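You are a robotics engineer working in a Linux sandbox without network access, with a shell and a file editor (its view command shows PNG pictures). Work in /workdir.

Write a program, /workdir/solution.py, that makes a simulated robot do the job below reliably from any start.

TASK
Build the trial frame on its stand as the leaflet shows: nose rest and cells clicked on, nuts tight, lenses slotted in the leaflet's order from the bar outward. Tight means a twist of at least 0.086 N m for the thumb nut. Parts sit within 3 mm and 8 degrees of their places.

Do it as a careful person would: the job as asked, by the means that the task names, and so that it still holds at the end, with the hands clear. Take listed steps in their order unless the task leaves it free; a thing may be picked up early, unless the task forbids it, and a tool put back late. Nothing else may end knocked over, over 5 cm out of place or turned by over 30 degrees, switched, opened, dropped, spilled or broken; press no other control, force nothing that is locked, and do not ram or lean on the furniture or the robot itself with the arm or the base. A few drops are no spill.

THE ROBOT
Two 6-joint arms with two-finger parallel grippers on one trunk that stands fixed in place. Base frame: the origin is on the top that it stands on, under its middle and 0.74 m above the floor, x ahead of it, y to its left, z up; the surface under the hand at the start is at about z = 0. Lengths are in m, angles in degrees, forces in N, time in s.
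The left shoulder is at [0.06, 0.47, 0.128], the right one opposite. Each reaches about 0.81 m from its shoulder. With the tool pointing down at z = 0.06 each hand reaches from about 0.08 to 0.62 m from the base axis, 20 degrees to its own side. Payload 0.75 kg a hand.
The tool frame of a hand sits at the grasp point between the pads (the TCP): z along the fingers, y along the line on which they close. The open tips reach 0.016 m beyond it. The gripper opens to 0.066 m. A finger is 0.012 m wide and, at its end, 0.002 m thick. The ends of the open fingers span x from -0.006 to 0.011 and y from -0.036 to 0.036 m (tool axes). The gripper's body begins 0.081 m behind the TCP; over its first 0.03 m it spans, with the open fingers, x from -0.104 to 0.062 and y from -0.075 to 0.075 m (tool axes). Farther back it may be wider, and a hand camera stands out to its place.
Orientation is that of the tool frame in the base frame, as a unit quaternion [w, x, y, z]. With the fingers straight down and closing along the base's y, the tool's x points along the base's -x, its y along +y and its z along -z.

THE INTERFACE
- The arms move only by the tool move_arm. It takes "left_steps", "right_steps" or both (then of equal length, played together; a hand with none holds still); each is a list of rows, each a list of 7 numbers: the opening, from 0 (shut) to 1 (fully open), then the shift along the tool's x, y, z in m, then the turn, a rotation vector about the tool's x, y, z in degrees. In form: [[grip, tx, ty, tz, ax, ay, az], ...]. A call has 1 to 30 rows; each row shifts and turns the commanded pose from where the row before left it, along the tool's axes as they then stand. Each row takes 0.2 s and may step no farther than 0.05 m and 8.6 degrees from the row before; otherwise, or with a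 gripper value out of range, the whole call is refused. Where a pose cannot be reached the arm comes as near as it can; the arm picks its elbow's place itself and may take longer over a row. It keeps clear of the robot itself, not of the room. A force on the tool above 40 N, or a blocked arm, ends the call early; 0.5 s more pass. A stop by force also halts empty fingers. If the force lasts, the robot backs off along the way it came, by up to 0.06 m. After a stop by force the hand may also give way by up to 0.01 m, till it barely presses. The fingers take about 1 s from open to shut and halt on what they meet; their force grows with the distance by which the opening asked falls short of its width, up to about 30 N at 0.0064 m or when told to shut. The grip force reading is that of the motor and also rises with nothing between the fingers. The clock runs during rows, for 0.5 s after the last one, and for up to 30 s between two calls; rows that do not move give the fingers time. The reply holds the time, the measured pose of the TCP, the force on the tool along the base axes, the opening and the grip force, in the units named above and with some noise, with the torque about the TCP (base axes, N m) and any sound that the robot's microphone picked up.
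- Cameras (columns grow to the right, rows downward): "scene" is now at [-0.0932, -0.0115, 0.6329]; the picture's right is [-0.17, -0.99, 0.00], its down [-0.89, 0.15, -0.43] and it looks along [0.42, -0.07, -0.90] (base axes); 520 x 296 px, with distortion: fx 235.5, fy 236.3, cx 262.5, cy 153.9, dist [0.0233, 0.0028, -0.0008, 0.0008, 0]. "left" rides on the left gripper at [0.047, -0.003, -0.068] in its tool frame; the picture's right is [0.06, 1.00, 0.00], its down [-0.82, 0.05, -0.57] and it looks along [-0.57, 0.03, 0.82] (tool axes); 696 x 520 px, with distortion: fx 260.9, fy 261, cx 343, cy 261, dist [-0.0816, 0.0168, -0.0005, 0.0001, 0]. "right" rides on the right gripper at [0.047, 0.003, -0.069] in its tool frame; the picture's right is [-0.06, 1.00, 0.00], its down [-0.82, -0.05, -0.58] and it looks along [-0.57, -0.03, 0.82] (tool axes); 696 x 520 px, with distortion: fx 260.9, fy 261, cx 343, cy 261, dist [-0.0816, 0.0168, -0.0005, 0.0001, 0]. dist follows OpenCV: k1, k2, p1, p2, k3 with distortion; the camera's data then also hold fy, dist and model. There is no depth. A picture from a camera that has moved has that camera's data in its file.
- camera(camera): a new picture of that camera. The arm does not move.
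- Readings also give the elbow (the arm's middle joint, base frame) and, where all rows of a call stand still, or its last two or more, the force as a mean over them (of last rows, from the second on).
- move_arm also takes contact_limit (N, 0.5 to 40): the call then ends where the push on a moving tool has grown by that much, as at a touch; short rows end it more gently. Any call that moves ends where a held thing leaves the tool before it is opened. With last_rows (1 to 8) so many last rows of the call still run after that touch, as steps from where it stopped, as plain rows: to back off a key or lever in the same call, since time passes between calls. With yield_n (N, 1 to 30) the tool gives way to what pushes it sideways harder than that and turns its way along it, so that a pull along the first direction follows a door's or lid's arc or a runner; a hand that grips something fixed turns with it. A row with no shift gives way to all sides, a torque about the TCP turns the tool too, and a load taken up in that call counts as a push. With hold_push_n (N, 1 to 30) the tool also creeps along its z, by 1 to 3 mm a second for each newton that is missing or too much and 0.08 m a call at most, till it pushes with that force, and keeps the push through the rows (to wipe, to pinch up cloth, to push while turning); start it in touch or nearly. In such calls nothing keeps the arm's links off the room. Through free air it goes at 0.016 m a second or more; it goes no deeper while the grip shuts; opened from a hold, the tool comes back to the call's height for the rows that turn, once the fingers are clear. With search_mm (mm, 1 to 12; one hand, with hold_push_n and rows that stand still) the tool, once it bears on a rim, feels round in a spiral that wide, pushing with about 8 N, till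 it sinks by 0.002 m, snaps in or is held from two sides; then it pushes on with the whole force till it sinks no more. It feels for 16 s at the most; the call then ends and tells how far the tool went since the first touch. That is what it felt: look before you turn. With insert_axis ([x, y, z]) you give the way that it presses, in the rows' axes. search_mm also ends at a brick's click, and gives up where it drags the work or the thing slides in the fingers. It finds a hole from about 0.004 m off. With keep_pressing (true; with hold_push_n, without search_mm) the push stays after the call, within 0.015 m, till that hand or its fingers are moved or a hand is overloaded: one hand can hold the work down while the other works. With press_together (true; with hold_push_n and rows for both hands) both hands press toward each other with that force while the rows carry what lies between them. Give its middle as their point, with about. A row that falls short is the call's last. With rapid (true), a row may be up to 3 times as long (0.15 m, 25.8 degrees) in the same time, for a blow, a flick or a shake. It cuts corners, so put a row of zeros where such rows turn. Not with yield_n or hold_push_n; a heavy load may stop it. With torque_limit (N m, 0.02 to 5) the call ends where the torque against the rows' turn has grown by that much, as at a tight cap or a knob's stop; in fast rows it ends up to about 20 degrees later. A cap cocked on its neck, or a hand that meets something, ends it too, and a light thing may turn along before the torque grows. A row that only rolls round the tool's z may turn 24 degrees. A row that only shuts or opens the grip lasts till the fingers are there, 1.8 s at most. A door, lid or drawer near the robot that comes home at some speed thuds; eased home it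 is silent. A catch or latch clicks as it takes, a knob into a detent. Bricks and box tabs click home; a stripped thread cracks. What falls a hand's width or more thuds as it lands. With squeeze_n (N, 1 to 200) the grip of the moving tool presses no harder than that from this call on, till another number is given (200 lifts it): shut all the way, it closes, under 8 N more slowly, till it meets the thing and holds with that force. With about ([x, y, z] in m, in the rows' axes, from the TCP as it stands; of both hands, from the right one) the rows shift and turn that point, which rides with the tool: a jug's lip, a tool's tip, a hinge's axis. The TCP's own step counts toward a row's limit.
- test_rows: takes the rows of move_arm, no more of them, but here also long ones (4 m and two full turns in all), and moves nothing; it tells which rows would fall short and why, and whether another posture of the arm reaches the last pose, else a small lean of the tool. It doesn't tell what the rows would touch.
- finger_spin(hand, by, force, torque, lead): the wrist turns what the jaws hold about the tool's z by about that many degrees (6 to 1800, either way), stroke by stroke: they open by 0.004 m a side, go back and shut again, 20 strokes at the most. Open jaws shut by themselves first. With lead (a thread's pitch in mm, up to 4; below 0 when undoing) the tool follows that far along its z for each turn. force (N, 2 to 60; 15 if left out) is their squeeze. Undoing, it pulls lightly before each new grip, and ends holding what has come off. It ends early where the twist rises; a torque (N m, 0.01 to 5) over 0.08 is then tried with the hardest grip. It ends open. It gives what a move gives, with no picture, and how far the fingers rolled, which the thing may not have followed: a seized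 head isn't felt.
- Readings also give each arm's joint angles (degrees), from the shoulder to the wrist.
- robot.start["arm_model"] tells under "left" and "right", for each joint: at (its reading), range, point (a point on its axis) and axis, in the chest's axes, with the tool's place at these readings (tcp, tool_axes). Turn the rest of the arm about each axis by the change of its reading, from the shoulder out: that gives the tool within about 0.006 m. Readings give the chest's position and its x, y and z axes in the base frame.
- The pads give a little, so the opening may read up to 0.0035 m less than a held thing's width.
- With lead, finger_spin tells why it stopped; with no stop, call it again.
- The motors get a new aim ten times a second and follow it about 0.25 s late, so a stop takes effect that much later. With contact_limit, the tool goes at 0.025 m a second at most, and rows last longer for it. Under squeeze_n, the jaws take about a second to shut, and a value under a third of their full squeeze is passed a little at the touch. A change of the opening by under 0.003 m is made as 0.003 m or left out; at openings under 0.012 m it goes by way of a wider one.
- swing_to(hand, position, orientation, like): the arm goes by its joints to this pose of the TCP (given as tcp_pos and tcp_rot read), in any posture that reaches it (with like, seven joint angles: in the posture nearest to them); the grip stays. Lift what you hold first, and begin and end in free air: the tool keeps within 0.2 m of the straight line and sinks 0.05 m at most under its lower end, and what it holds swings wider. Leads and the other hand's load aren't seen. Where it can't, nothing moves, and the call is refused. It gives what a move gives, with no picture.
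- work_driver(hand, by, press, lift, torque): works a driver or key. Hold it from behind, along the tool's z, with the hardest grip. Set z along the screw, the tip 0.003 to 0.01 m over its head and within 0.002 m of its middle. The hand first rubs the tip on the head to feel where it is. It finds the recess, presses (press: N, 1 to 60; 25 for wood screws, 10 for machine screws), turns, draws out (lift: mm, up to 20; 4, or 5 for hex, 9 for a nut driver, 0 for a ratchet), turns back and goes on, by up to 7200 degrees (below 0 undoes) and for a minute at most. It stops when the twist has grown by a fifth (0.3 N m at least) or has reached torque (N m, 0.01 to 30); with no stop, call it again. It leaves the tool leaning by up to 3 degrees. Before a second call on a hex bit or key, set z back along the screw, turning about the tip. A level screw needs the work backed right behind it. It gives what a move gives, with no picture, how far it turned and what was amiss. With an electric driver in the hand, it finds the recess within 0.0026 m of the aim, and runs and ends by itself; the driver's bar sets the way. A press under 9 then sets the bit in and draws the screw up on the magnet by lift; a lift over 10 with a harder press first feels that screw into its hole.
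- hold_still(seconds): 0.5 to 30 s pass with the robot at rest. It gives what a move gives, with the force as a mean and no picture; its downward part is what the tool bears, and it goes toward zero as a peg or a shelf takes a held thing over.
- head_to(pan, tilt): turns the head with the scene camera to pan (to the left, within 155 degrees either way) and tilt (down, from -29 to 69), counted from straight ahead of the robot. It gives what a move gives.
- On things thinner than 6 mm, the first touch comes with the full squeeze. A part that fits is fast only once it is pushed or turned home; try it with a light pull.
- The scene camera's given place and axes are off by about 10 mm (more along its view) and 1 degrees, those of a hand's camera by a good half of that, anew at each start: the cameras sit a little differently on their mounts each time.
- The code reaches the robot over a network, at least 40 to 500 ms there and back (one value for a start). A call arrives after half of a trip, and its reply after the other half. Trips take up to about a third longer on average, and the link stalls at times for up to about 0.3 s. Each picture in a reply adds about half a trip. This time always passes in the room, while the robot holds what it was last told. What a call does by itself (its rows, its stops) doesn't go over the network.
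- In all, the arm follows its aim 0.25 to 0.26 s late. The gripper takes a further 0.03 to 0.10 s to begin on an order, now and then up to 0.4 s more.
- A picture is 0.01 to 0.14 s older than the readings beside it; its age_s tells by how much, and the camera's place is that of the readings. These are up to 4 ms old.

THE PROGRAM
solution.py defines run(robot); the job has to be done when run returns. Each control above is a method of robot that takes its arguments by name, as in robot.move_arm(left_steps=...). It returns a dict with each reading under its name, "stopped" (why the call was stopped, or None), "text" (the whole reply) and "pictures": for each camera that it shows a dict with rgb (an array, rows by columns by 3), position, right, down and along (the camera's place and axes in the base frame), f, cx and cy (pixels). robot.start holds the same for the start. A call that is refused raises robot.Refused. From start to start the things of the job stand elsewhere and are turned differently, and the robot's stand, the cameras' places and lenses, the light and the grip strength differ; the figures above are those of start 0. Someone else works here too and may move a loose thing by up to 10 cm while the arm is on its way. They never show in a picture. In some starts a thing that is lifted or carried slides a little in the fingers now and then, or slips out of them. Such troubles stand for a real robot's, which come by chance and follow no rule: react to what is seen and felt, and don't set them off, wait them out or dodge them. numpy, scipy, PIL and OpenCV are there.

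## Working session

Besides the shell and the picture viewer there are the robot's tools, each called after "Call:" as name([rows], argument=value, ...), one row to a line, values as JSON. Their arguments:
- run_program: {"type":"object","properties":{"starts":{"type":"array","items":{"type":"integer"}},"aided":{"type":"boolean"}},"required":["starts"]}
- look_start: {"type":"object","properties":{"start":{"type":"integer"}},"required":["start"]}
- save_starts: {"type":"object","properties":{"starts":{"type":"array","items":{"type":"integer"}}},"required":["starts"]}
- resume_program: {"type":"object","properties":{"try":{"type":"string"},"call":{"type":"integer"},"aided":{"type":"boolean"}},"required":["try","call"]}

Start 0 reads:
time: 0.0
left_tcp_pos: [0.3292, 0.1312, 0.2185]
left_tcp_rot: [-0.004, 0.001, 1.0, 0.004]
left_ft_force: [-0.6, 0.2, -0.4]
left_torque: [-0.03, -0.03, 0.02]
left_opening: 0.0659
left_grip_force: 0.1
left_joint angles: [51.5, 15.1, 0.0, 71.8, 0.1, 93.8, 51.4]
left_elbow: [0.144, 0.3641, 0.4021]
right_tcp_pos: [0.3195, -0.1512, 0.2191]
right_tcp_rot: [-0.004, 0.0, 1.0, -0.004]
right_ft_force: [-0.8, -0.5, 0.7]
right_torque: [0.03, 0.0, -0.01]
right_opening: 0.0659
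right_grip_force: 0.1
right_joint angles: [50.8, 10.6, 0.0, 78.2, 0.1, 92.0, 50.7]
right_elbow: [0.1321, -0.3819, 0.412]
chest position: [0.0001, 0.0001, 0.1281]
chest axes: [[1.0, 0.0, 0.0], [0.0, 1.0, 0.0], [0.0, 0.0, 1.0]]
head pan, tilt: [-9.7, 64.5]
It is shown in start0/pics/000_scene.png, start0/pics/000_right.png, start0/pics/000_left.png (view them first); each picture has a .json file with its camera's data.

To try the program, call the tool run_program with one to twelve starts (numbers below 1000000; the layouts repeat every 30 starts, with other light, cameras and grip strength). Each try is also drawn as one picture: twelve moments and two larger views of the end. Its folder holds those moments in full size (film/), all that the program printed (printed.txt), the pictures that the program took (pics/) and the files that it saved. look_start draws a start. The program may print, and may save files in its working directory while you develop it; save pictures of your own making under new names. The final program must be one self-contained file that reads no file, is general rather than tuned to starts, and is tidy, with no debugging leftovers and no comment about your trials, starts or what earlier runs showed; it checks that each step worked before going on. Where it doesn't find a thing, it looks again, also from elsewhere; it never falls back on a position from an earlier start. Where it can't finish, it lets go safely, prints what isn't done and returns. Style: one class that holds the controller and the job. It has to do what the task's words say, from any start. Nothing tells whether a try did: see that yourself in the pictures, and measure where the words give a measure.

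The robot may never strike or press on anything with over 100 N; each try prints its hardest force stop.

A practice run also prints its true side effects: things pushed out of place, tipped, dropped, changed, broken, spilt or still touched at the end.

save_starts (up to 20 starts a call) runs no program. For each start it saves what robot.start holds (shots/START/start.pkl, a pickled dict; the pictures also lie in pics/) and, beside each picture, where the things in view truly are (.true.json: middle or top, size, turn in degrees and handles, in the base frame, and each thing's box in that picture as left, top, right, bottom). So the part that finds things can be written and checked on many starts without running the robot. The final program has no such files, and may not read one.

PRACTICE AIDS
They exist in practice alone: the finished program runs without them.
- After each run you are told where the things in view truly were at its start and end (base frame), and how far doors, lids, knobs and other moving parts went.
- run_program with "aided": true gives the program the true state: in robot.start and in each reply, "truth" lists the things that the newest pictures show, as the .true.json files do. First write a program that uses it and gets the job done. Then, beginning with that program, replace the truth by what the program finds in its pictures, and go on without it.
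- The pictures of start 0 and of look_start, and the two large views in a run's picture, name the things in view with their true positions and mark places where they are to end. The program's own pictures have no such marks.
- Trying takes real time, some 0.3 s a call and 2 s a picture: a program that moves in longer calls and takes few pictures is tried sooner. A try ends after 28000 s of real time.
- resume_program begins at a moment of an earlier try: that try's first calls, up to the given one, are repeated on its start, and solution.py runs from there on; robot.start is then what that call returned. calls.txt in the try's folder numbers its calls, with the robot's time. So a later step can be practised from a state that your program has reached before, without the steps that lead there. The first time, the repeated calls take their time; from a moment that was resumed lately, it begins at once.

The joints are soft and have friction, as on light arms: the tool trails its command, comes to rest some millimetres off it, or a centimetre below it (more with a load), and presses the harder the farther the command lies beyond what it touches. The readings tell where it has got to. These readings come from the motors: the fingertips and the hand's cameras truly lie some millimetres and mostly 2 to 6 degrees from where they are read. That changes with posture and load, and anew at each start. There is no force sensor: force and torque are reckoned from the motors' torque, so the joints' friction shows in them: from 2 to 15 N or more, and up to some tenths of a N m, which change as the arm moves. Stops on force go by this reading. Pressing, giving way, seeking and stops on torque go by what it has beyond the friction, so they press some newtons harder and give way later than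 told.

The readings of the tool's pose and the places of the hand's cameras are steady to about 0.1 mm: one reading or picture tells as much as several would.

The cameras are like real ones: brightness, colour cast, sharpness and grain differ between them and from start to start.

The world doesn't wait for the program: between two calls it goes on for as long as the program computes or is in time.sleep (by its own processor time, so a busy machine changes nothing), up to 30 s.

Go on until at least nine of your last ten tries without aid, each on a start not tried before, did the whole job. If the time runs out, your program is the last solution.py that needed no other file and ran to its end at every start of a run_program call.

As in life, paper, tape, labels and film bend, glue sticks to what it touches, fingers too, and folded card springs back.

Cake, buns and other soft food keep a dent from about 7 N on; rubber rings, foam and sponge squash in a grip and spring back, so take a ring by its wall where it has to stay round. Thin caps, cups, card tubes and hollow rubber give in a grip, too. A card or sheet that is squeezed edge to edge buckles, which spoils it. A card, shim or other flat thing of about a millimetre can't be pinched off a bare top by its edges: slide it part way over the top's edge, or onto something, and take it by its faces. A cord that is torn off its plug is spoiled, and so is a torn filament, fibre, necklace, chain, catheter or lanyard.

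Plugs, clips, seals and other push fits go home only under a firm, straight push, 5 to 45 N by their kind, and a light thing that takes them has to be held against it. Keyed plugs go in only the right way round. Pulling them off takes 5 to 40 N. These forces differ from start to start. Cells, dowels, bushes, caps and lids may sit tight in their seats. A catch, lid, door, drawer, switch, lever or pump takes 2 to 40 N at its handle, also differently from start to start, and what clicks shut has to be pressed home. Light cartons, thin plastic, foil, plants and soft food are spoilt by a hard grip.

```bash
cd /workdir; ls -laR . | head -50; nproc; free -g; python3 -c "import cv2, numpy, scipy; print(cv2.__version__, numpy.__version__, scipy.__version__)"; pip list 2>/dev/null
```

```text
.:
total 16
drwxr-xr-x  4 agent agent 4096 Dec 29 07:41 .
drwxr-xr-x 22 root  root  4096 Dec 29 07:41 ..
drwxr-xr-x  2 agent agent 4096 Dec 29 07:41 pics
drwxr-xr-x  3 agent agent 4096 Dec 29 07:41 start0

./pics:
total 8
drwxr-xr-x 2 agent agent 4096 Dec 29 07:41 .
drwxr-xr-x 4 agent agent 4096 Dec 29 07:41 ..

./start0:
total 12
drwxr-xr-x 3 agent agent 4096 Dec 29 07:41 .
drwxr-xr-x 4 agent agent 4096 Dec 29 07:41 ..
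drwxr-xr-x 2 agent agent 4096 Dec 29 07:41 pics

./start0/pics:
total 1304
drwxr-xr-x 2 agent agent   4096 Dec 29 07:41 .
drwxr-xr-x 3 agent agent   4096 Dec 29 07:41 ..
-rw-r--r-- 1 agent agent    276 Jan  1  1970 000_left.json
-rw-r--r-- 1 agent agent 558973 Jan  1  1970 000_left.png
-rw-r--r-- 1 agent agent    276 Jan  1  1970 000_right.json
-rw-r--r-- 1 agent agent 489937 Jan  1  1970 000_right.png
-rw-r--r-- 1 agent agent    279 Jan  1  1970 000_scene.json
-rw-r--r-- 1 agent agent 259347 Jan  1  1970 000_scene.png
2
               total        used        free      shared  buff/cache   available
Mem:               3           0           3           0           0           3
Swap:              0           0           0
4.12.0 2.3.5 1.16.1
```

View /workdir/start0/pics/000_scene.png

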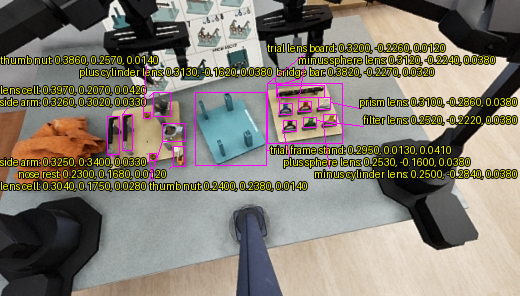

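View /workdir/start0/pics/000_right.png

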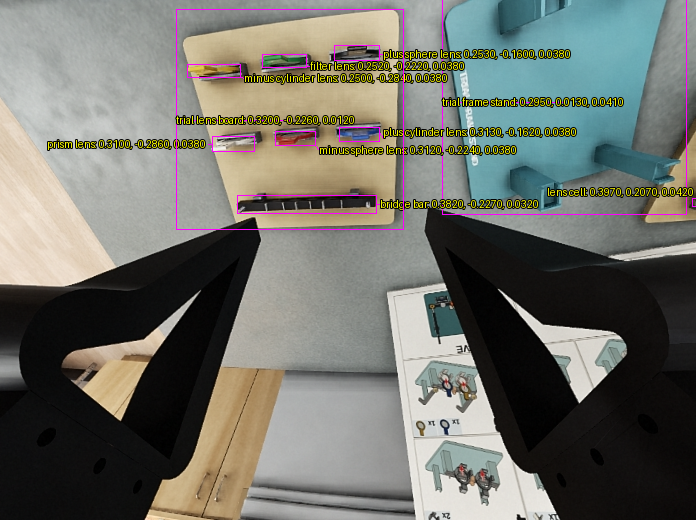

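View /workdir/start0/pics/000_left.png

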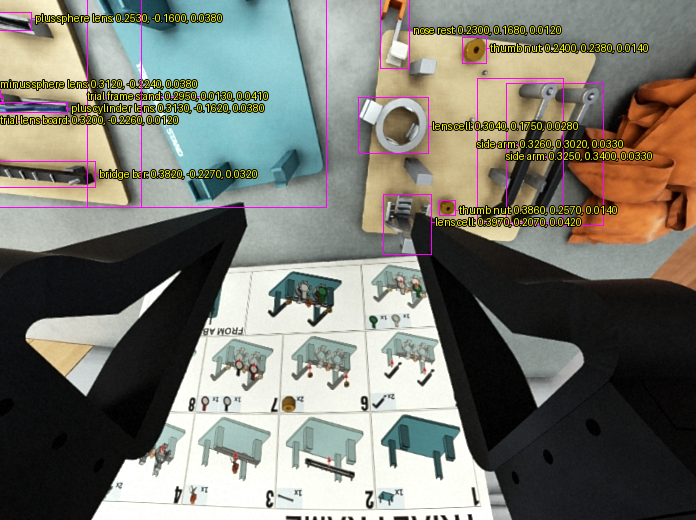

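Call:
save_starts(starts=[0,1,2,3,4,5,6,7,8,9,10,11,12,13,14,15,16,17,18,19])

```text
shots/0: start.pkl, pics/000_scene.true.json, pics/000_right.true.json, pics/000_left.true.json
shots/1: start.pkl, pics/000_scene.true.json, pics/000_right.true.json, pics/000_left.true.json
shots/2: start.pkl, pics/000_scene.true.json, pics/000_right.true.json, pics/000_left.true.json
shots/3: start.pkl, pics/000_scene.true.json, pics/000_right.true.json, pics/000_left.true.json
shots/4: start.pkl, pics/000_scene.true.json, pics/000_right.true.json, pics/000_left.true.json
shots/5: start.pkl, pics/000_scene.true.json, pics/000_right.true.json, pics/000_left.true.json
shots/6: start.pkl, pics/000_scene.true.json, pics/000_right.true.json, pics/000_left.true.json
shots/7: start.pkl, pics/000_scene.true.json, pics/000_right.true.json, pics/000_left.true.json
shots/8: start.pkl, pics/000_scene.true.json, pics/000_right.true.json, pics/000_left.true.json
shots/9: start.pkl, pics/000_scene.true.json, pics/000_right.true.json, pics/000_left.true.json
shots/10: start.pkl, pics/000_scene.true.json, pics/000_right.true.json, pics/000_left.true.json
shots/11: start.pkl, pics/000_scene.true.json, pics/000_right.true.json, pics/000_left.true.json
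shots/12: start.pkl, pics/000_scene.true.json, pics/000_right.true.json, pics/000_left.true.json
shots/13: start.pkl, pics/000_scene.true.json, pics/000_right.true.json, pics/000_left.true.json
shots/14: start.pkl, pics/000_scene.true.json, pics/000_right.true.json, pics/000_left.true.json
shots/15: start.pkl, pics/000_scene.true.json, pics/000_right.true.json, pics/000_left.true.json
shots/16: start.pkl, pics/000_scene.true.json, pics/000_right.true.json, pics/000_left.true.json
shots/17: start.pkl, pics/000_scene.true.json, pics/000_right.true.json, pics/000_left.true.json
shots/18: start.pkl, pics/000_scene.true.json, pics/000_right.true.json, pics/000_left.true.json
shots/19: start.pkl, pics/000_scene.true.json, pics/000_right.true.json, pics/000_left.true.json
```

```bash
cd /workdir; cat start0/pics/*.json; ls -R shots | head -40
```

```text
{"position": [0.2826, 0.1278, 0.2874], "right": [-0.0588, 0.9983, 0.009], "down": [0.8219, 0.0433, 0.5678], "along": [0.5664, 0.0408, -0.8231], "f": 260.9, "cx": 343.0, "cy": 261.0, "fy": 261.0, "dist": [-0.0816, 0.0168, -0.0005, 0.0001, 0], "model": "radial", "age_s": 0.136}{"position": [0.2741, -0.1471, 0.287], "right": [0.0584, 0.9982, -0.0086], "down": [0.822, -0.043, 0.5679], "along": [0.5665, -0.0403, -0.823], "f": 260.9, "cx": 343.0, "cy": 261.0, "fy": 261.0, "dist": [-0.0816, 0.0168, -0.0005, 0.0001, 0], "model": "radial", "age_s": 0.138}{"position": [-0.0932, -0.0115, 0.6329], "right": [-0.1693, -0.9856, 0.0], "down": [-0.8896, 0.1529, -0.4303], "along": [0.4241, -0.0729, -0.9027], "f": 235.5, "cx": 262.5, "cy": 153.9, "fy": 236.3, "dist": [0.0233, 0.0028, -0.0008, 0.0008, 0], "model": "radial", "age_s": 0.116}shots:
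0
1
10
11
12
13
14
15
16
17
18
19
2
3
4
5
6
7
8
9

shots/0:
pics
start.pkl

shots/0/pics:
000_left.json
000_left.png
000_left.true.json
000_right.json
000_right.png
000_right.true.json
000_scene.json
000_scene.png
000_scene.true.json

shots/1:
pics
start.pkl
```

Call:
save_starts(starts=[20,21,22,23,24,25,26,27,28,29])

```text
shots/20: start.pkl, pics/000_scene.true.json, pics/000_right.true.json, pics/000_left.true.json
shots/21: start.pkl, pics/000_scene.true.json, pics/000_right.true.json, pics/000_left.true.json
shots/22: start.pkl, pics/000_scene.true.json, pics/000_right.true.json, pics/000_left.true.json
shots/23: start.pkl, pics/000_scene.true.json, pics/000_right.true.json, pics/000_left.true.json
shots/24: start.pkl, pics/000_scene.true.json, pics/000_right.true.json, pics/000_left.true.json
shots/25: start.pkl, pics/000_scene.true.json, pics/000_right.true.json, pics/000_left.true.json
shots/26: start.pkl, pics/000_scene.true.json, pics/000_right.true.json, pics/000_left.true.json
shots/27: start.pkl, pics/000_scene.true.json, pics/000_right.true.json, pics/000_left.true.json
shots/28: start.pkl, pics/000_scene.true.json, pics/000_right.true.json, pics/000_left.true.json
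shots/29: start.pkl, pics/000_scene.true.json, pics/000_right.true.json, pics/000_left.true.json
```

```bash
cd /workdir; cat shots/0/pics/000_scene.true.json; echo; python3 -c "
import pickle
d=pickle.load(open('shots/0/start.pkl','rb'))
for k,v in d.items():
    if k=='pictures':
        for c,p in v.items(): print(c,{a:(b if a!='rgb' else b.shape) for a,b in p.items()})
    else: print(k,':',v)
"
```

```text
{"time_s": 0.0, "things": [{"name": "trial frame stand", "centre": [0.295, 0.013, 0.041], "size": [0.184, 0.16, 0.082], "yaw": 15.0, "tilt": 0, "foot_top_z": [0.0, 0.082], "box": [195, 92, 266, 165]}, {"name": "bridge bar", "centre": [0.382, -0.227, 0.032], "size": [0.156, 0.01, 0.023], "yaw": -91.0, "tilt": 0, "foot_top_z": [0.02, 0.043], "box": [276, 85, 324, 97]}, {"name": "side arm", "centre": [0.325, 0.34, 0.033], "size": [0.013, 0.14, 0.039], "yaw": -88.0, "tilt": 0, "foot_top_z": [0.014, 0.053], "box": [107, 116, 119, 154]}, {"name": "side arm", "centre": [0.326, 0.302, 0.033], "size": [0.013, 0.14, 0.039], "yaw": -88.0, "tilt": 0, "foot_top_z": [0.014, 0.053], "box": [122, 114, 132, 150]}, {"name": "minus sphere lens", "centre": [0.312, -0.224, 0.038], "size": [0.038, 0.003, 0.06], "yaw": -91.0, "tilt": 4, "foot_top_z": [0.007, 0.069], "box": [298, 101, 311, 111]}, {"name": "plus sphere lens", "centre": [0.253, -0.16, 0.038], "size": [0.038, 0.003, 0.06], "yaw": -91.0, "tilt": 4, "foot_top_z": [0.007, 0.069], "box": [283, 120, 296, 131]}, {"name": "minus cylinder lens", "centre": [0.25, -0.284, 0.038], "size": [0.038, 0.003, 0.06], "yaw": -91.0, "tilt": 4, "foot_top_z": [0.007, 0.069], "box": [323, 114, 336, 125]}, {"name": "plus cylinder lens", "centre": [0.313, -0.162, 0.038], "size": [0.038, 0.003, 0.06], "yaw": -91.0, "tilt": 4, "foot_top_z": [0.007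, 0.069], "box": [279, 103, 292, 114]}, {"name": "filter lens", "centre": [0.252, -0.222, 0.038], "size": [0.038, 0.003, 0.06], "yaw": -91.0, "tilt": 4, "foot_top_z": [0.007, 0.069], "box": [303, 117, 316, 127]}, {"name": "prism lens", "centre": [0.31, -0.286, 0.038], "size": [0.038, 0.003, 0.06], "yaw": -91.0, "tilt": 4, "foot_top_z": [0.007, 0.069], "box": [318, 97, 330, 109]}, {"name": "nose rest", "centre": [0.23, 0.168, 0.012], "size": [0.022, 0.028, 0.053], "yaw": 170.0, "tilt": 105, "foot_top_z": [-0.006, 0.029], "box": [173, 146, 185, 166]}, {"name": "lens cell", "centre": [0.397, 0.207, 0.042], "size": [0.047, 0.04, 0.064], "yaw": -88.0, "tilt": 1, "foot_top_z": [0.01, 0.074], "box": [153, 92, 170, 116]}, {"name": "thumb nut", "centre": [0.24, 0.238, 0.014], "size": [0.016, 0.016, 0.012], "yaw": -47.0, "tilt": 0, "foot_top_z": [0.008, 0.02], "box": [149, 153, 156, 160]}, {"name": "lens cell", "centre": [0.304, 0.175, 0.028], "size": [0.047, 0.04, 0.064], "yaw": -19.0, "tilt": 90, "foot_top_z": [0.008, 0.048], "box": [162, 123, 185, 141]}, {"name": "thumb nut", "centre": [0.386, 0.257, 0.014], "size": [0.016, 0.016, 0.012], "yaw": -19.0, "tilt": 0, "foot_top_z": [0.008, 0.02], "box": [143, 112, 150, 118]}, {"name": "trial lens board", "centre": [0.32, -0.226, 0.012], "size": [0.2, 0.2, 0.024], "yaw": -91.0, "tilt": 0, "foot_top_z": [0.0, 0.024], "box": [267, 83, 342, 143]}]}
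stopped : None
text : time: 0.0
left_tcp_pos: [0.3292, 0.1312, 0.2185]
left_tcp_rot: [-0.004, 0.001, 1.0, 0.004]
left_ft_force: [-0.6, 0.2, -0.4]
left_torque: [-0.03, -0.03, 0.02]
left_opening: 0.0659
left_grip_force: 0.1
left_joint angles: [51.5, 15.1, 0.0, 71.8, 0.1, 93.8, 51.4]
left_elbow: [0.144, 0.3641, 0.4021]
right_tcp_pos: [0.3195, -0.1512, 0.2191]
right_tcp_rot: [-0.004, 0.0, 1.0, -0.004]
right_ft_force: [-0.8, -0.5, 0.7]
right_torque: [0.03, 0.0, -0.01]
right_opening: 0.0659
right_grip_force: 0.1
right_joint angles: [50.8, 10.6, 0.0, 78.2, 0.1, 92.0, 50.7]
right_elbow: [0.1321, -0.3819, 0.412]
chest position: [0.0001, 0.0001, 0.1281]
chest axes: [[1.0, 0.0, 0.0], [0.0, 1.0, 0.0], [0.0, 0.0, 1.0]]
head pan, tilt: [-9.7, 64.5]
time : 0.0
left_tcp_pos : [0.3292, 0.1312, 0.2185]
left_tcp_rot : [-0.004, 0.001, 1.0, 0.004]
left_ft_force : [-0.6, 0.2, -0.4]
left_torque : [-0.03, -0.03, 0.02]
left_opening : 0.0659
left_grip_force : 0.1
left_joint angles : [51.5, 15.1, 0.0, 71.8, 0.1, 93.8, 51.4]
left_elbow : [0.144, 0.3641, 0.4021]
right_tcp_pos : [0.3195, -0.1512, 0.2191]
right_tcp_rot : [-0.004, 0.0, 1.0, -0.004]
right_ft_force : [-0.8, -0.5, 0.7]
right_torque : [0.03, 0.0, -0.01]
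right_opening : 0.0659
right_grip_force : 0.1
right_joint angles : [50.8, 10.6, 0.0, 78.2, 0.1, 92.0, 50.7]
right_elbow : [0.1321, -0.3819, 0.412]
chest position : [0.0001, 0.0001, 0.1281]
chest axes : [[1.0, 0.0, 0.0], [0.0, 1.0, 0.0], [0.0, 0.0, 1.0]]
head pan, tilt : [-9.7, 64.5]
scene {'position': array([-0.0932, -0.0115,  0.6329]), 'right': array([-0.1693, -0.9856,  0.    ]), 'down': array([-0.8896,  0.1529, -0.4303]), 'along': array([ 0.4241, -0.0729, -0.9027]), 'f': 235.5, 'cx': 262.5, 'cy': 153.9, 'fy': 236.3, 'dist': array([ 0.0233,  0.0028, -0.0008,  0.0008,  0.    ]), 'model': 'radial', 'age_s': 0.116, 'rgb': (296, 520, 3)}
right {'position': array([ 0.2741, -0.1471,  0.287 ]), 'right': array([ 0.0584,  0.9982, -0.0086]), 'down': array([ 0.822 , -0.043 ,  0.5679]), 'along': array([ 0.5665, -0.0403, -0.823 ]), 'f': 260.9, 'cx': 343.0, 'cy': 261.0, 'fy': 261.0, 'dist': array([-0.0816,  0.0168, -0.0005,  0.0001,  0.    ]), 'model': 'radial', 'age_s': 0.138, 'rgb': (520, 696, 3)}
left {'position': array([0.2826, 0.1278, 0.2874]), 'right': array([-0.0588,  0.9983,  0.009 ]), 'down': array([0.8219, 0.0433, 0.5678]), 'along': array([ 0.5664,  0.0408, -0.8231]), 'f': 260.9, 'cx': 343.0, 'cy': 261.0, 'fy': 261.0, 'dist': array([-0.0816,  0.0168, -0.0005,  0.0001,  0.    ]), 'model': 'radial', 'age_s': 0.136, 'rgb': (520, 696, 3)}
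arm_model : {'left': {'at': [51.51, 15.11, 0.0, 71.85, 0.11, 93.8, 51.38], 'range': [[-175.0, 175.0], [-104.0, 70.0], [0.0, 0.0], [2.0, 178.0], [-175.0, 175.0], [-105.0, 126.0], [-175.0, 175.0]], 'point': [[0.06, 0.47, -0.048], [0.06, 0.47, 0.0], [0.06, 0.47, 0.0], [0.1444, 0.3638, 0.2741], [0.2687, 0.2075, 0.2848], [0.3309, 0.1293, 0.2901], [0.3299, 0.1302, 0.1854]], 'axis': [[0.0, 0.0, -1.0], [0.7827, 0.6223, 0.0], [0.0, 0.0, 0.0], [0.7827, 0.6223, 0.0], [-0.6215, 0.7816, -0.0532], [0.7828, 0.6223, -0.002], [0.0097, -0.009, 0.9999]], 'slides': [False, False, False, False, False, False, False], 'tcp': [0.329, 0.1311, 0.0904], 'tool_axes': [[-1.0, 0.0016, 0.0089], [0.0017, 1.0, 0.009], [-0.0089, 0.009, -0.9999]]}, 'right': {'at': [50.77, 10.56, 0.0, 78.16, 0.12, 91.98, 50.69], 'range': [[-175.0, 175.0], [-104.0, 70.0], [0.0, 0.0], [2.0, 178.0], [-175.0, 175.0], [-105.0, 126.0], [-175.0, 175.0]], 'point': [[0.06, -0.47, -0.048], [0.06, -0.47, 0.0], [0.06, -0.47, 0.0], [0.1318, -0.3821, 0.284], [0.2582, -0.2272, 0.2885], [0.3215, -0.1497, 0.2908], [0.3205, -0.1506, 0.186]], 'axis': [[0.0, 0.0, 1.0], [-0.7747, 0.6324, 0.0], [0.0, 0.0, 0.0], [-0.7747, 0.6324, 0.0], [0.6322, 0.7745, 0.0224], [-0.7747, 0.6323, 0.0022], [-0.0094, -0.0081, -0.9999]], 'slides': [False, False, False, False, False, False, False], 'tcp': [0.3197, -0.1513, 0.091], 'tool_axes': [[-1.0, -0.0007, 0.0086], [-0.0007, 1.0, -0.008], [-0.0086, -0.0081, -0.9999]]}}
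```

Call:
look_start(start=1)

```text
time: 0.0
left_tcp_pos: [0.3391, 0.1035, 0.2547]
left_tcp_rot: [-0.004, 0.001, 1.0, 0.005]
left_ft_force: [0.7, -0.6, 0.0]
left_torque: [0.05, 0.02, -0.02]
left_opening: 0.066
left_grip_force: 0.1
left_joint angles: [52.7, 23.1, 0.0, 52.6, 0.0, 105.0, 52.6]
left_elbow: [0.1651, 0.3327, 0.3809]
right_tcp_pos: [0.3501, -0.2831, 0.2773]
right_tcp_rot: [-0.005, -0.001, 1.0, -0.002]
right_ft_force: [1.3, 0.3, 0.2]
right_torque: [-0.02, -0.04, -0.01]
right_opening: 0.066
right_grip_force: 0.0
right_joint angles: [32.7, -1.7, 0.0, 82.6, 0.1, 99.7, 32.5]
right_elbow: [0.1029, -0.4431, 0.43]
chest position: [0.0001, 0.0001, 0.1279]
chest axes: [[1.0, 0.0, 0.0], [0.0, 1.0, 0.0], [0.0, 0.0, 1.0]]
head pan, tilt: [-5.5, 59.1]
pictures: runs/003_start1/pics/000_scene.png, runs/003_start1/pics/000_right.png, runs/003_start1/pics/000_left.png
```

```bash
cd /workdir; mkdir -p my; python3 -c "
import pickle, numpy as np, cv2
ims=[]
for s in range(30):
    d=pickle.load(open(f'shots/{s}/start.pkl','rb'))
    im=d['pictures']['scene']['rgb'][:,:,::-1].copy()
    cv2.putText(im,str(s),(5,25),0,0.8,(0,255,255),2)
    ims.append(im)
    print(s,im.shape,d['pictures']['left']['rgb'].shape, d['head pan, tilt'], d['pictures']['scene']['position'],d['pictures']['scene']['f'], d['pictures']['left']['f'],d['left_tcp_pos'],d['right_tcp_pos'],d['chest position'])
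for k in range(3):
    sub=ims[k*12:(k+1)*12]
    while len(sub)<12: sub.append(np.zeros_like(ims[0]))
    cv2.imwrite(f'my/scenes{k}.png',np.vstack([np.hstack(sub[i*3:i*3+3]) for i in range(4)]))
"
```

```text
0 (296, 520, 3) (520, 696, 3) [-9.7, 64.5] [-0.0932 -0.0115  0.6329] 235.5 260.9 [0.3292, 0.1312, 0.2185] [0.3195, -0.1512, 0.2191] [0.0001, 0.0001, 0.1281]
1 (296, 520, 3) (520, 696, 3) [-5.5, 59.1] [-0.0849 -0.0073  0.6397] 251.1 260.9 [0.3391, 0.1035, 0.2547] [0.3501, -0.2831, 0.2773] [0.0001, 0.0001, 0.1279]
2 (296, 520, 3) (520, 696, 3) [9.2, 46.4] [-0.0707  0.0145  0.6581] 221.4 260.9 [0.3237, 0.1453, 0.2187] [0.3216, -0.1485, 0.2183] [0.0001, 0.0, 0.128]
3 (296, 520, 3) (520, 696, 3) [8.1, 60.2] [-0.0868  0.0105  0.6383] 244.4 260.9 [0.3294, 0.1315, 0.2569] [0.3242, -0.1419, 0.2194] [0.0001, 0.0001, 0.128]
4 (296, 520, 3) (520, 696, 3) [8.1, 64.4] [-0.0928  0.0096  0.633 ] 228.5 260.9 [0.3365, 0.1116, 0.2186] [0.3252, -0.1399, 0.2634] [0.0001, -0.0001, 0.128]
5 (296, 520, 3) (520, 696, 3) [-1.6, 55.1] [-0.0794 -0.0022  0.6451] 186.0 260.9 [0.3329, 0.1207, 0.2184] [0.3284, -0.1316, 0.2185] [0.0001, -0.0001, 0.1279]
6 (296, 520, 3) (520, 696, 3) [4.3, 55.8] [-0.0805  0.006   0.6441] 197.2 260.9 [0.2902, 0.0101, 0.217] [0.3116, -0.2793, 0.3142] [0.0001, -0.0001, 0.1281]Traceback (most recent call last):
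  File "<string>", line 9, in <module>
    print(s,im.shape,d['pictures']['left']['rgb'].shape, d['head pan, tilt'], d['pictures']['scene']['position'],d['pictures']['scene']['f'], d['pictures']['left']['f'],d['left_tcp_pos'],d['right_tcp_pos'],d['chest position'])
                                                         ~^^^^^^^^^^^^^^^^^^
KeyError: 'head pan, tilt'
```

View /workdir/my/scenes0.png

```text
The path /workdir/my/scenes0.png does not exist. Please provide a valid path.
```

```bash
cd /workdir; mkdir -p my; python3 -c "
import pickle, numpy as np, cv2
ims=[]
for s in range(30):
    d=pickle.load(open(f'shots/{s}/start.pkl','rb'))
    im=d['pictures']['scene']['rgb'][:,:,::-1].copy()
    cv2.putText(im,str(s),(5,25),0,0.8,(0,255,255),2)
    ims.append(im)
    print(s,d.get('head pan, tilt'), d['pictures']['scene']['position'],d['pictures']['scene']['f'], d['pictures']['left']['f'],d['left_tcp_pos'],d['right_tcp_pos'],d['chest position'])
for k in range(3):
    sub=ims[k*12:(k+1)*12]
    while len(sub)<12: sub.append(np.zeros_like(ims[0]))
    cv2.imwrite(f'my/scenes{k}.png',np.vstack([np.hstack(sub[i*3:i*3+3]) for i in range(4)]))
"
```

```text
0 [-9.7, 64.5] [-0.0932 -0.0115  0.6329] 235.5 260.9 [0.3292, 0.1312, 0.2185] [0.3195, -0.1512, 0.2191] [0.0001, 0.0001, 0.1281]
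1 [-5.5, 59.1] [-0.0849 -0.0073  0.6397] 251.1 260.9 [0.3391, 0.1035, 0.2547] [0.3501, -0.2831, 0.2773] [0.0001, 0.0001, 0.1279]
2 [9.2, 46.4] [-0.0707  0.0145  0.6581] 221.4 260.9 [0.3237, 0.1453, 0.2187] [0.3216, -0.1485, 0.2183] [0.0001, 0.0, 0.128]
3 [8.1, 60.2] [-0.0868  0.0105  0.6383] 244.4 260.9 [0.3294, 0.1315, 0.2569] [0.3242, -0.1419, 0.2194] [0.0001, 0.0001, 0.128]
4 [8.1, 64.4] [-0.0928  0.0096  0.633 ] 228.5 260.9 [0.3365, 0.1116, 0.2186] [0.3252, -0.1399, 0.2634] [0.0001, -0.0001, 0.128]
5 [-1.6, 55.1] [-0.0794 -0.0022  0.6451] 186.0 260.9 [0.3329, 0.1207, 0.2184] [0.3284, -0.1316, 0.2185] [0.0001, -0.0001, 0.1279]
6 [4.3, 55.8] [-0.0805  0.006   0.6441] 197.2 260.9 [0.2902, 0.0101, 0.217] [0.3116, -0.2793, 0.3142] [0.0001, -0.0001, 0.1281]
7 None [-1.5815 -0.9076  1.4116] 402.5 260.9 [0.3362, 0.1115, 0.2177] [0.2677, -0.1117, 0.2187] [-0.0001, 0.0001, 0.1279]
8 [11.0, 68.8] [-0.0997  0.0116  0.6281] 185.5 260.9 [0.3103, 0.1723, 0.2644] [0.3327, -0.1217, 0.218] [-0.0, -0.0001, 0.1279]
9 [-15.8, 58.3] [-0.0864 -0.0208  0.6407] 226.4 260.9 [0.3453, 0.0796, 0.2174] [0.3517, -0.2741, 0.2198] [0.0001, -0.0001, 0.1279]
10 [-7.0, 50.6] [-0.0746 -0.0105  0.6517] 201.6 260.9 [0.341, 0.0968, 0.2178] [0.3978, -0.2597, 0.2191] [-0.0, -0.0, 0.1283]
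11 [1.3, 57.1] [-0.0819  0.0018  0.6423] 243.0 260.9 [0.3226, 0.147, 0.2543] [0.3324, -0.1222, 0.2172] [0.0001, 0.0, 0.128]
12 [-2.5, 47.3] [-0.0704 -0.004   0.6567] 181.8 260.9 [0.3315, 0.1258, 0.2681] [0.2735, -0.0961, 0.2665] [0.0, 0.0, 0.1279]
13 None [-2.2085 -1.5092  1.5072] 402.5 260.9 [0.3156, 0.1622, 0.2546] [0.3331, -0.1202, 0.2191] [0.0, 0.0, 0.1282]
14 [-14.3, 58.5] [-0.0862 -0.0189  0.6405] 201.1 260.9 [0.3276, 0.1349, 0.2177] [0.3337, -0.1193, 0.2508] [-0.0001, -0.0001, 0.128]
15 None [-2.7613 -1.2963  1.4597] 402.5 260.9 [0.3716, 0.193, 0.2191] [0.3172, -0.1574, 0.2189] [-0.0001, 0.0001, 0.128]
16 [-4.1, 54.2] [-0.0785 -0.0058  0.6463] 246.3 260.9 [0.3742, 0.1871, 0.2184] [0.3295, -0.1304, 0.2188] [-0.0001, -0.0, 0.128]
17 [4.2, 52.9] [-0.077   0.0061  0.6482] 233.8 260.9 [0.3343, 0.118, 0.2688] [0.3368, -0.1101, 0.2178] [0.0, 0.0003, 0.1279]
18 None [-2.0959 -1.1025  1.4968] 402.5 260.9 [0.3453, 0.2371, 0.257] [0.3405, -0.0969, 0.2172] [0.0001, -0.0, 0.128]
19 None [-1.8541 -1.2094  1.4249] 402.5 260.9 [0.3316, 0.1258, 0.2527] [0.2694, -0.1069, 0.2748] [0.0001, 0.0001, 0.1282]
20 [16.2, 59.5] [-0.0881  0.0209  0.6392] 213.0 260.9 [0.3376, 0.1079, 0.2377] [0.3268, -0.1364, 0.2657] [0.0, 0.0, 0.128]
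21 [1.7, 65.1] [-0.0931  0.0019  0.6322] 245.9 260.9 [0.3394, 0.1034, 0.2456] [0.3537, -0.2238, 0.2482] [0.0001, -0.0, 0.128]
22 [19.5, 47.8] [-0.076   0.0297  0.6559] 183.2 260.9 [0.3226, 0.147, 0.2179] [0.3184, -0.1553, 0.2547] [-0.0001, -0.0, 0.1279]
23 [5.1, 58.5] [-0.0841  0.0067  0.6404] 211.9 260.9 [0.3278, 0.1345, 0.2193] [0.3335, -0.1186, 0.2186] [0.0, 0.0, 0.128]
24 [-0.5, 57.9] [-8.310e-02 -6.000e-04  6.412e-01] 205.0 260.9 [0.3315, 0.126, 0.2624] [0.2766, -0.0879, 0.2621] [0.0002, 0.0, 0.1281]
25 [-15.4, 51.7] [-0.0783 -0.0226  0.65  ] 239.2 260.9 [0.3521, 0.0419, 0.2162] [0.2859, -0.2092, 0.316] [0.0001, -0.0, 0.128]
26 None [-1.8398 -1.2617  1.2575] 402.5 260.9 [0.3341, 0.1184, 0.2188] [0.3236, -0.143, 0.2188] [0.0, 0.0001, 0.1281]
27 [-0.7, 47.4] [-0.0704 -0.001   0.6566] 213.3 260.9 [0.3367, 0.1112, 0.2571] [0.325, -0.1411, 0.2191] [-0.0001, 0.0, 0.1281]
28 [-4.0, 59.9] [-0.0858 -0.0052  0.6386] 189.9 260.9 [0.3368, 0.1102, 0.2183] [0.3207, -0.1512, 0.2725] [-0.0, -0.0001, 0.128]
29 [10.4, 58.7] [-0.0853  0.0137  0.6402] 234.9 260.9 [0.3482, 0.065, 0.2169] [0.3684, -0.1972, 0.2195] [-0.0001, -0.0, 0.1278]
```

View /workdir/my/scenes0.png

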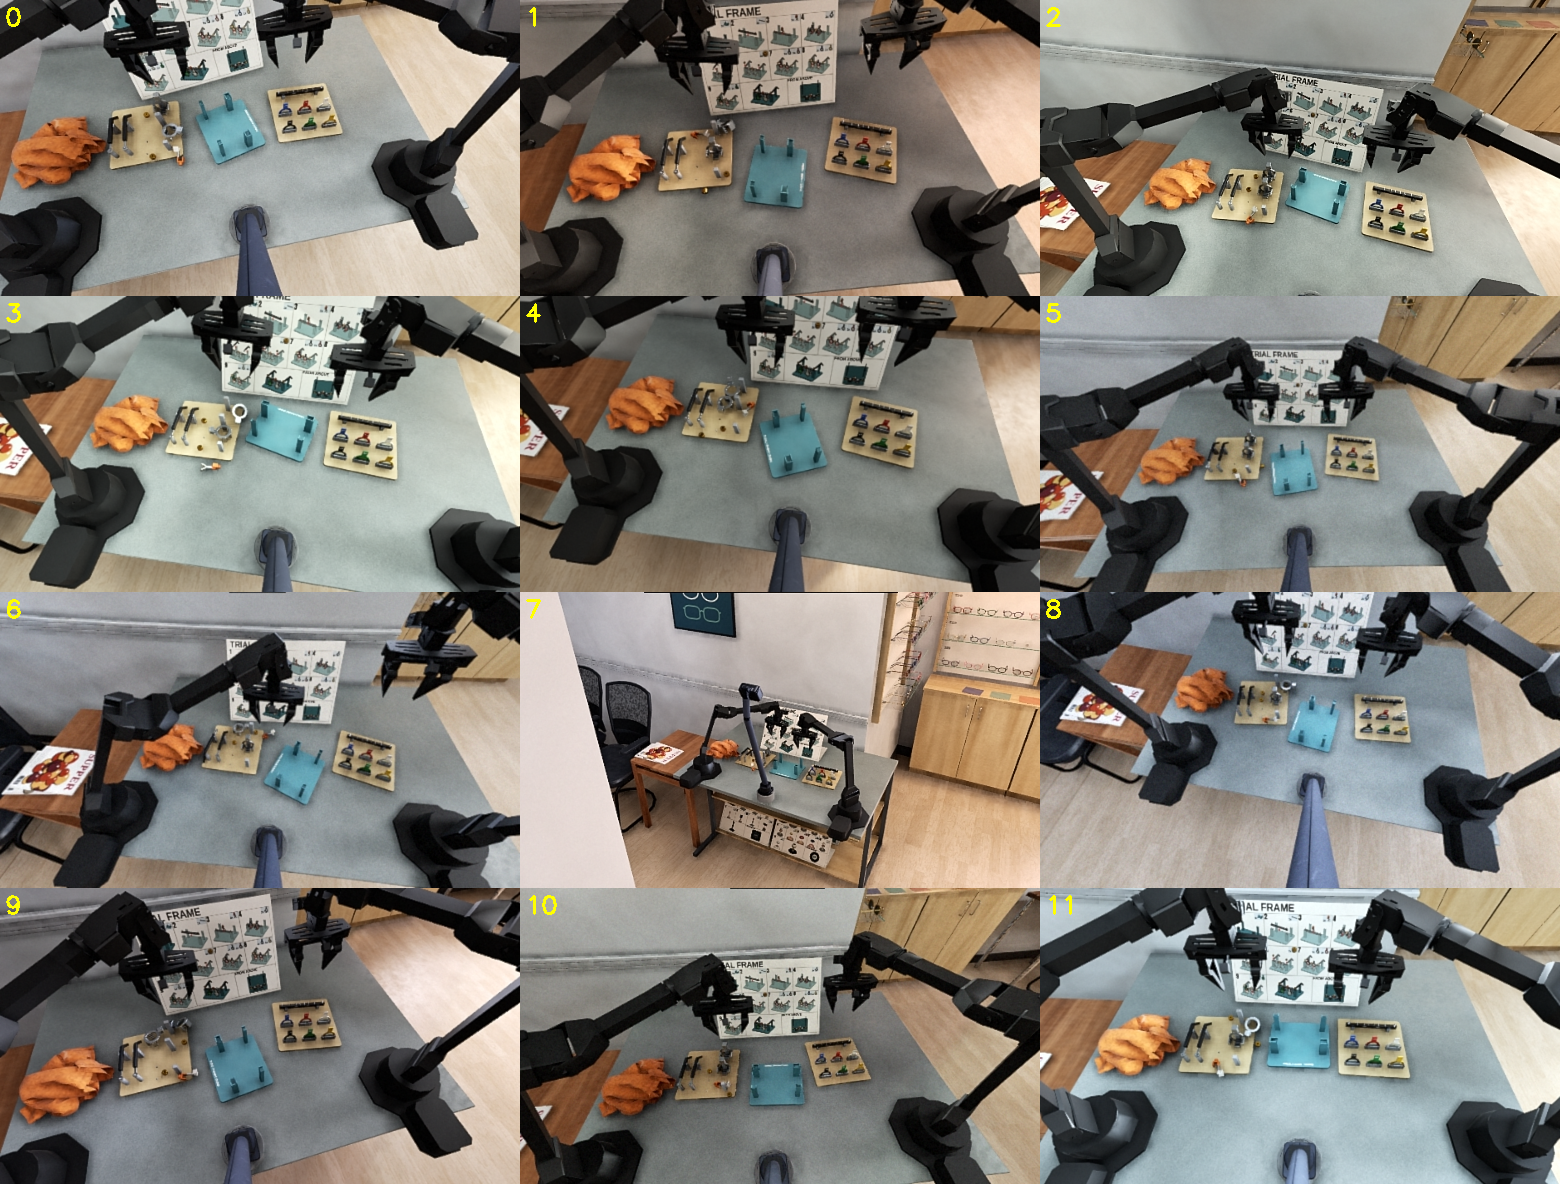

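View /workdir/my/scenes1.png

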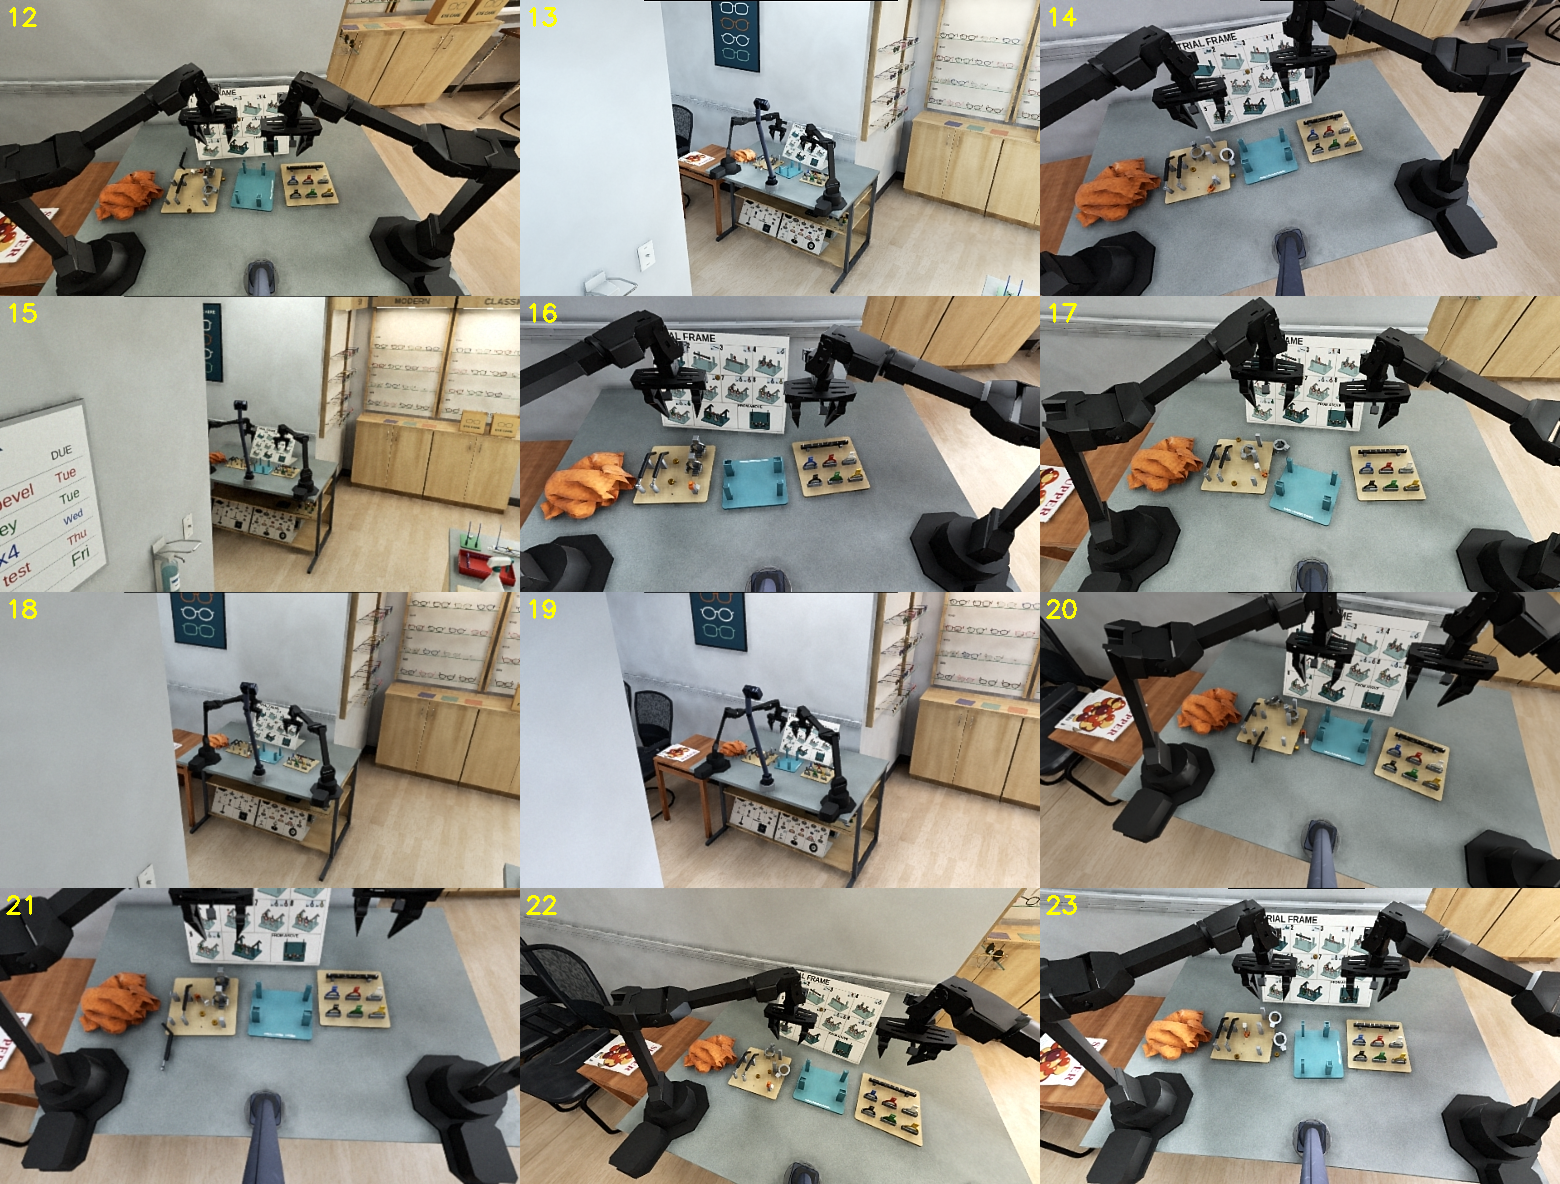

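```bash
cd /workdir; python3 -c "
import json
for s in range(30):
    T={}
    for c in ['scene','left','right']:
        for t in json.load(open(f'shots/{s}/pics/000_{c}.true.json'))['things']:
            T[(t['name'],tuple(t['centre']))]=t
    out=[]
    for (n,c),t in sorted(T.items()):
        if n in('trial frame stand','nose rest','lens cell','thumb nut','trial lens board'):
            out.append(f\"{n.split()[-1][:5]} {c[0]*1000:.0f},{c[1]*1000:.0f},{c[2]*1000:.0f} y{t['yaw']:.0f} t{t['tilt']}\")
    print(s,' | '.join(out))
    if s==0: names=set(n for n,c in T)
    if set(n for n,c in T)!=names: print('   ', set(n for n,c in T)^names)
"
```

```text
0 cell 304,175,28 y-19 t90 | cell 397,207,42 y-88 t1 | rest 230,168,12 y170 t105 | nut 240,238,14 y-47 t0 | nut 386,257,14 y-19 t0 | stand 295,13,41 y15 t0 | board 320,-226,12 y-91 t0
1 cell 323,148,42 y-90 t1 | cell 427,125,18 y141 t125 | rest 398,201,16 y69 t96 | nut 210,174,7 y89 t90 | nut 252,115,14 y147 t0 | stand 244,-26,41 y-12 t0
    {'trial lens board', 'frame parts board'}
2 cell 313,193,42 y-86 t1 | cell 379,198,42 y-86 t1 | rest 225,214,16 y-176 t96 | nut 317,254,14 y43 t0 | nut 374,248,14 y131 t0 | stand 344,17,41 y77 t0 | board 317,-234,12 y-96 t0
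3 cell 300,198,28 y-170 t90 | cell 380,158,20 y-88 t115 | rest 193,207,9 y-168 t111 | nut 247,251,14 y-90 t0 | nut 344,264,14 y-164 t0 | stand 345,17,41 y74 t0 | board 332,-219,12 y-96 t0
4 cell 327,242,28 y-93 t90 | cell 392,234,28 y113 t90 | rest 334,170,16 y-41 t96 | nut 223,288,14 y118 t0 | nut 253,231,14 y8 t0 | stand 237,22,41 y-158 t0
    {'trial lens board', 'frame parts board'}
5 cell 323,198,42 y-90 t1 | cell 389,198,42 y-90 t1 | rest 215,214,12 y-163 t105 | nut 254,243,14 y-76 t0 | nut 276,142,7 y0 t90 | stand 257,24,41 y-172 t0 | board 320,-213,12 y-99 t0
6 cell 323,100,42 y-94 t1 | cell 405,140,28 y6 t90 | rest 396,29,12 y-73 t87 | nut 344,158,14 y-77 t0 | nut 400,79,14 y32 t0 | stand 241,-77,41 y155 t0
    {'trial lens board', 'frame parts board'}
7 cell 275,190,28 y-128 t90 | cell 389,198,42 y-90 t1 | rest 219,214,12 y-162 t105 | nut 287,251,14 y-90 t0 | nut 354,137,6 y50 t0 | stand 309,14,41 y-88 t0 | board 335,-210,12 y-86 t0
8 cell 312,195,42 y-81 t1 | cell 380,159,28 y-3 t90 | rest 224,200,16 y82 t96 | nut 303,254,14 y-26 t0 | nut 337,258,14 y23 t0 | stand 236,29,41 y174 t0 | board 318,-219,12 y-84 t0
9 cell 388,197,28 y19 t90 | cell 421,119,19 y159 t119 | rest 234,113,14 y-102 t84 | nut 259,177,14 y78 t0 | nut 349,113,14 y-62 t0 | stand 229,-33,41 y-174 t0 | board 323,-283,12 y-100 t0
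10 cell 333,152,42 y-94 t1 | cell 399,148,42 y-94 t1 | rest 277,159,16 y63 t96 | nut 236,131,14 y-53 t0 | nut 336,207,14 y18 t0 | stand 266,-31,41 y85 t0 | board 341,-267,12 y-88 t0
11 cell 323,198,42 y-90 t1 | cell 375,164,20 y-108 t115 | rest 236,241,14 y12 t91 | nut 320,139,6 y112 t0 | nut 412,237,14 y28 t0 | stand 328,13,41 y-90 t0 | board 326,-206,12 y-92 t0
12 cell 294,183,28 y-20 t90 | cell 383,197,42 y-93 t1 | rest 397,253,16 y-104 t96 | nut 221,253,14 y-152 t0 | nut 356,141,7 y1 t90 | stand 309,13,41 y-10 t0 | board 322,-207,12 y-90 t0
13 cell 326,202,42 y-93 t1 | cell 413,255,28 y171 t90 | rest 219,252,13 y177 t85 | nut 204,297,6 y-158 t180 | nut 387,166,14 y-90 t0 | stand 298,31,41 y171 t0 | board 315,-207,12 y-87 t0
14 cell 338,151,18 y-64 t125 | cell 382,250,28 y107 t90 | rest 247,204,16 y131 t96 | nut 266,141,7 y-2 t90 | nut 319,267,14 y-91 t0 | stand 307,17,41 y-86 t0
    {'trial lens board', 'frame parts board'}
15 cell 387,137,18 y45 t125 | cell 392,249,28 y92 t90 | rest 255,160,14 y-159 t84 | nut 279,252,14 y-92 t0 | nut 326,226,14 y-138 t0 | stand 294,3,41 y3 t0 | board 325,-204,12 y-90 t0
16 cell 335,206,42 y-92 t1 | cell 401,203,42 y-92 t1 | rest 267,197,40 y-92 t1 | nut 298,270,14 y-52 t0 | nut 370,270,14 y1 t0 | stand 291,31,41 y91 t0
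    {'trial lens board', 'frame parts board'}
17 cell 355,231,28 y-95 t90 | cell 394,122,20 y-33 t90 | rest 298,176,16 y-153 t96 | nut 247,251,14 y-90 t0 | nut 417,278,14 y-27 t0 | stand 238,28,41 y-105 t0 | board 329,-218,12 y-85 t0
18 cell 307,224,28 y54 t90 | cell 407,296,20 y-164 t115 | rest 232,208,12 y-173 t105 | nut 227,285,14 y-103 t0 | nut 285,310,14 y-94 t0 | stand 298,69,41 y-92 t0 | board 318,-187,12 y-98 t0
19 cell 305,204,42 y-91 t1 | cell 396,204,28 y76 t90 | rest 313,261,16 y93 t96 | nut 248,149,7 y-1 t90 | nut 308,137,6 y-179 t0 | stand 335,25,41 y5 t0
    {'trial lens board', 'frame parts board'}
20 cell 370,203,28 y149 t90 | cell 411,284,20 y-152 t115 | rest 305,132,8 y15 t96 | nut 224,302,14 y153 t0 | nut 252,143,7 y8 t90 | stand 337,6,41 y-92 t0
    {'trial lens board', 'frame parts board'}
21 cell 310,137,42 y-89 t1 | cell 376,139,42 y-89 t1 | rest 323,199,16 y35 t96 | nut 245,151,14 y-155 t0 | nut 273,190,14 y-89 t0 | stand 286,-41,41 y-94 t0 | board 346,-254,12 y-91 t0
22 cell 317,167,20 y-115 t115 | cell 391,251,28 y91 t90 | rest 234,189,40 y-90 t1 | nut 265,253,14 y-90 t0 | nut 300,218,14 y91 t0 | stand 309,8,41 y-90 t0
    {'trial lens board', 'frame parts board'}
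23 cell 300,125,17 y-60 t125 | cell 390,158,20 y-99 t115 | rest 338,254,16 y-180 t96 | nut 232,261,14 y-31 t0 | nut 253,131,6 y-139 t0 | stand 272,-6,41 y4 t0 | board 322,-207,12 y-90 t0
24 cell 316,209,42 y-93 t1 | cell 382,206,42 y-93 t1 | rest 248,201,40 y-93 t1 | nut 239,303,14 y-169 t0 | nut 283,264,14 y-93 t0 | stand 313,22,41 y-29 t0 | board 322,-207,12 y-90 t0
25 cell 323,98,42 y-90 t1 | cell 407,143,28 y-72 t90 | rest 275,91,16 y-91 t96 | nut 224,194,14 y-44 t0 | nut 227,145,14 y164 t0 | stand 276,-73,41 y-22 t0
    {'trial lens board', 'frame parts board'}
26 cell 322,192,42 y-87 t1 | cell 386,164,20 y-129 t115 | rest 225,145,14 y-154 t84 | nut 363,259,14 y-2 t0 | nut 412,262,14 y59 t0 | stand 310,-5,41 y-2 t0 | board 312,-230,12 y-102 t0
27 cell 324,156,28 y-3 t90 | cell 401,255,28 y-112 t90 | rest 272,191,40 y-90 t1 | nut 277,241,14 y-87 t0 | nut 397,133,6 y-48 t0 | stand 338,12,41 y-176 t0 | board 324,-226,12 y-96 t0
28 cell 323,198,42 y-90 t1 | cell 405,147,18 y-44 t125 | rest 256,187,40 y-90 t1 | nut 211,200,7 y89 t90 | nut 305,141,6 y71 t0 | stand 326,17,41 y-168 t0
    {'trial lens board', 'frame parts board'}
29 cell 336,155,42 y-90 t1 | cell 402,155,42 y-90 t1 | rest 263,172,16 y159 t96 | nut 393,91,6 y72 t0 | nut 414,222,14 y-116 t0 | stand 256,-23,41 y174 t0 | board 322,-262,12 y-79 t0
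```

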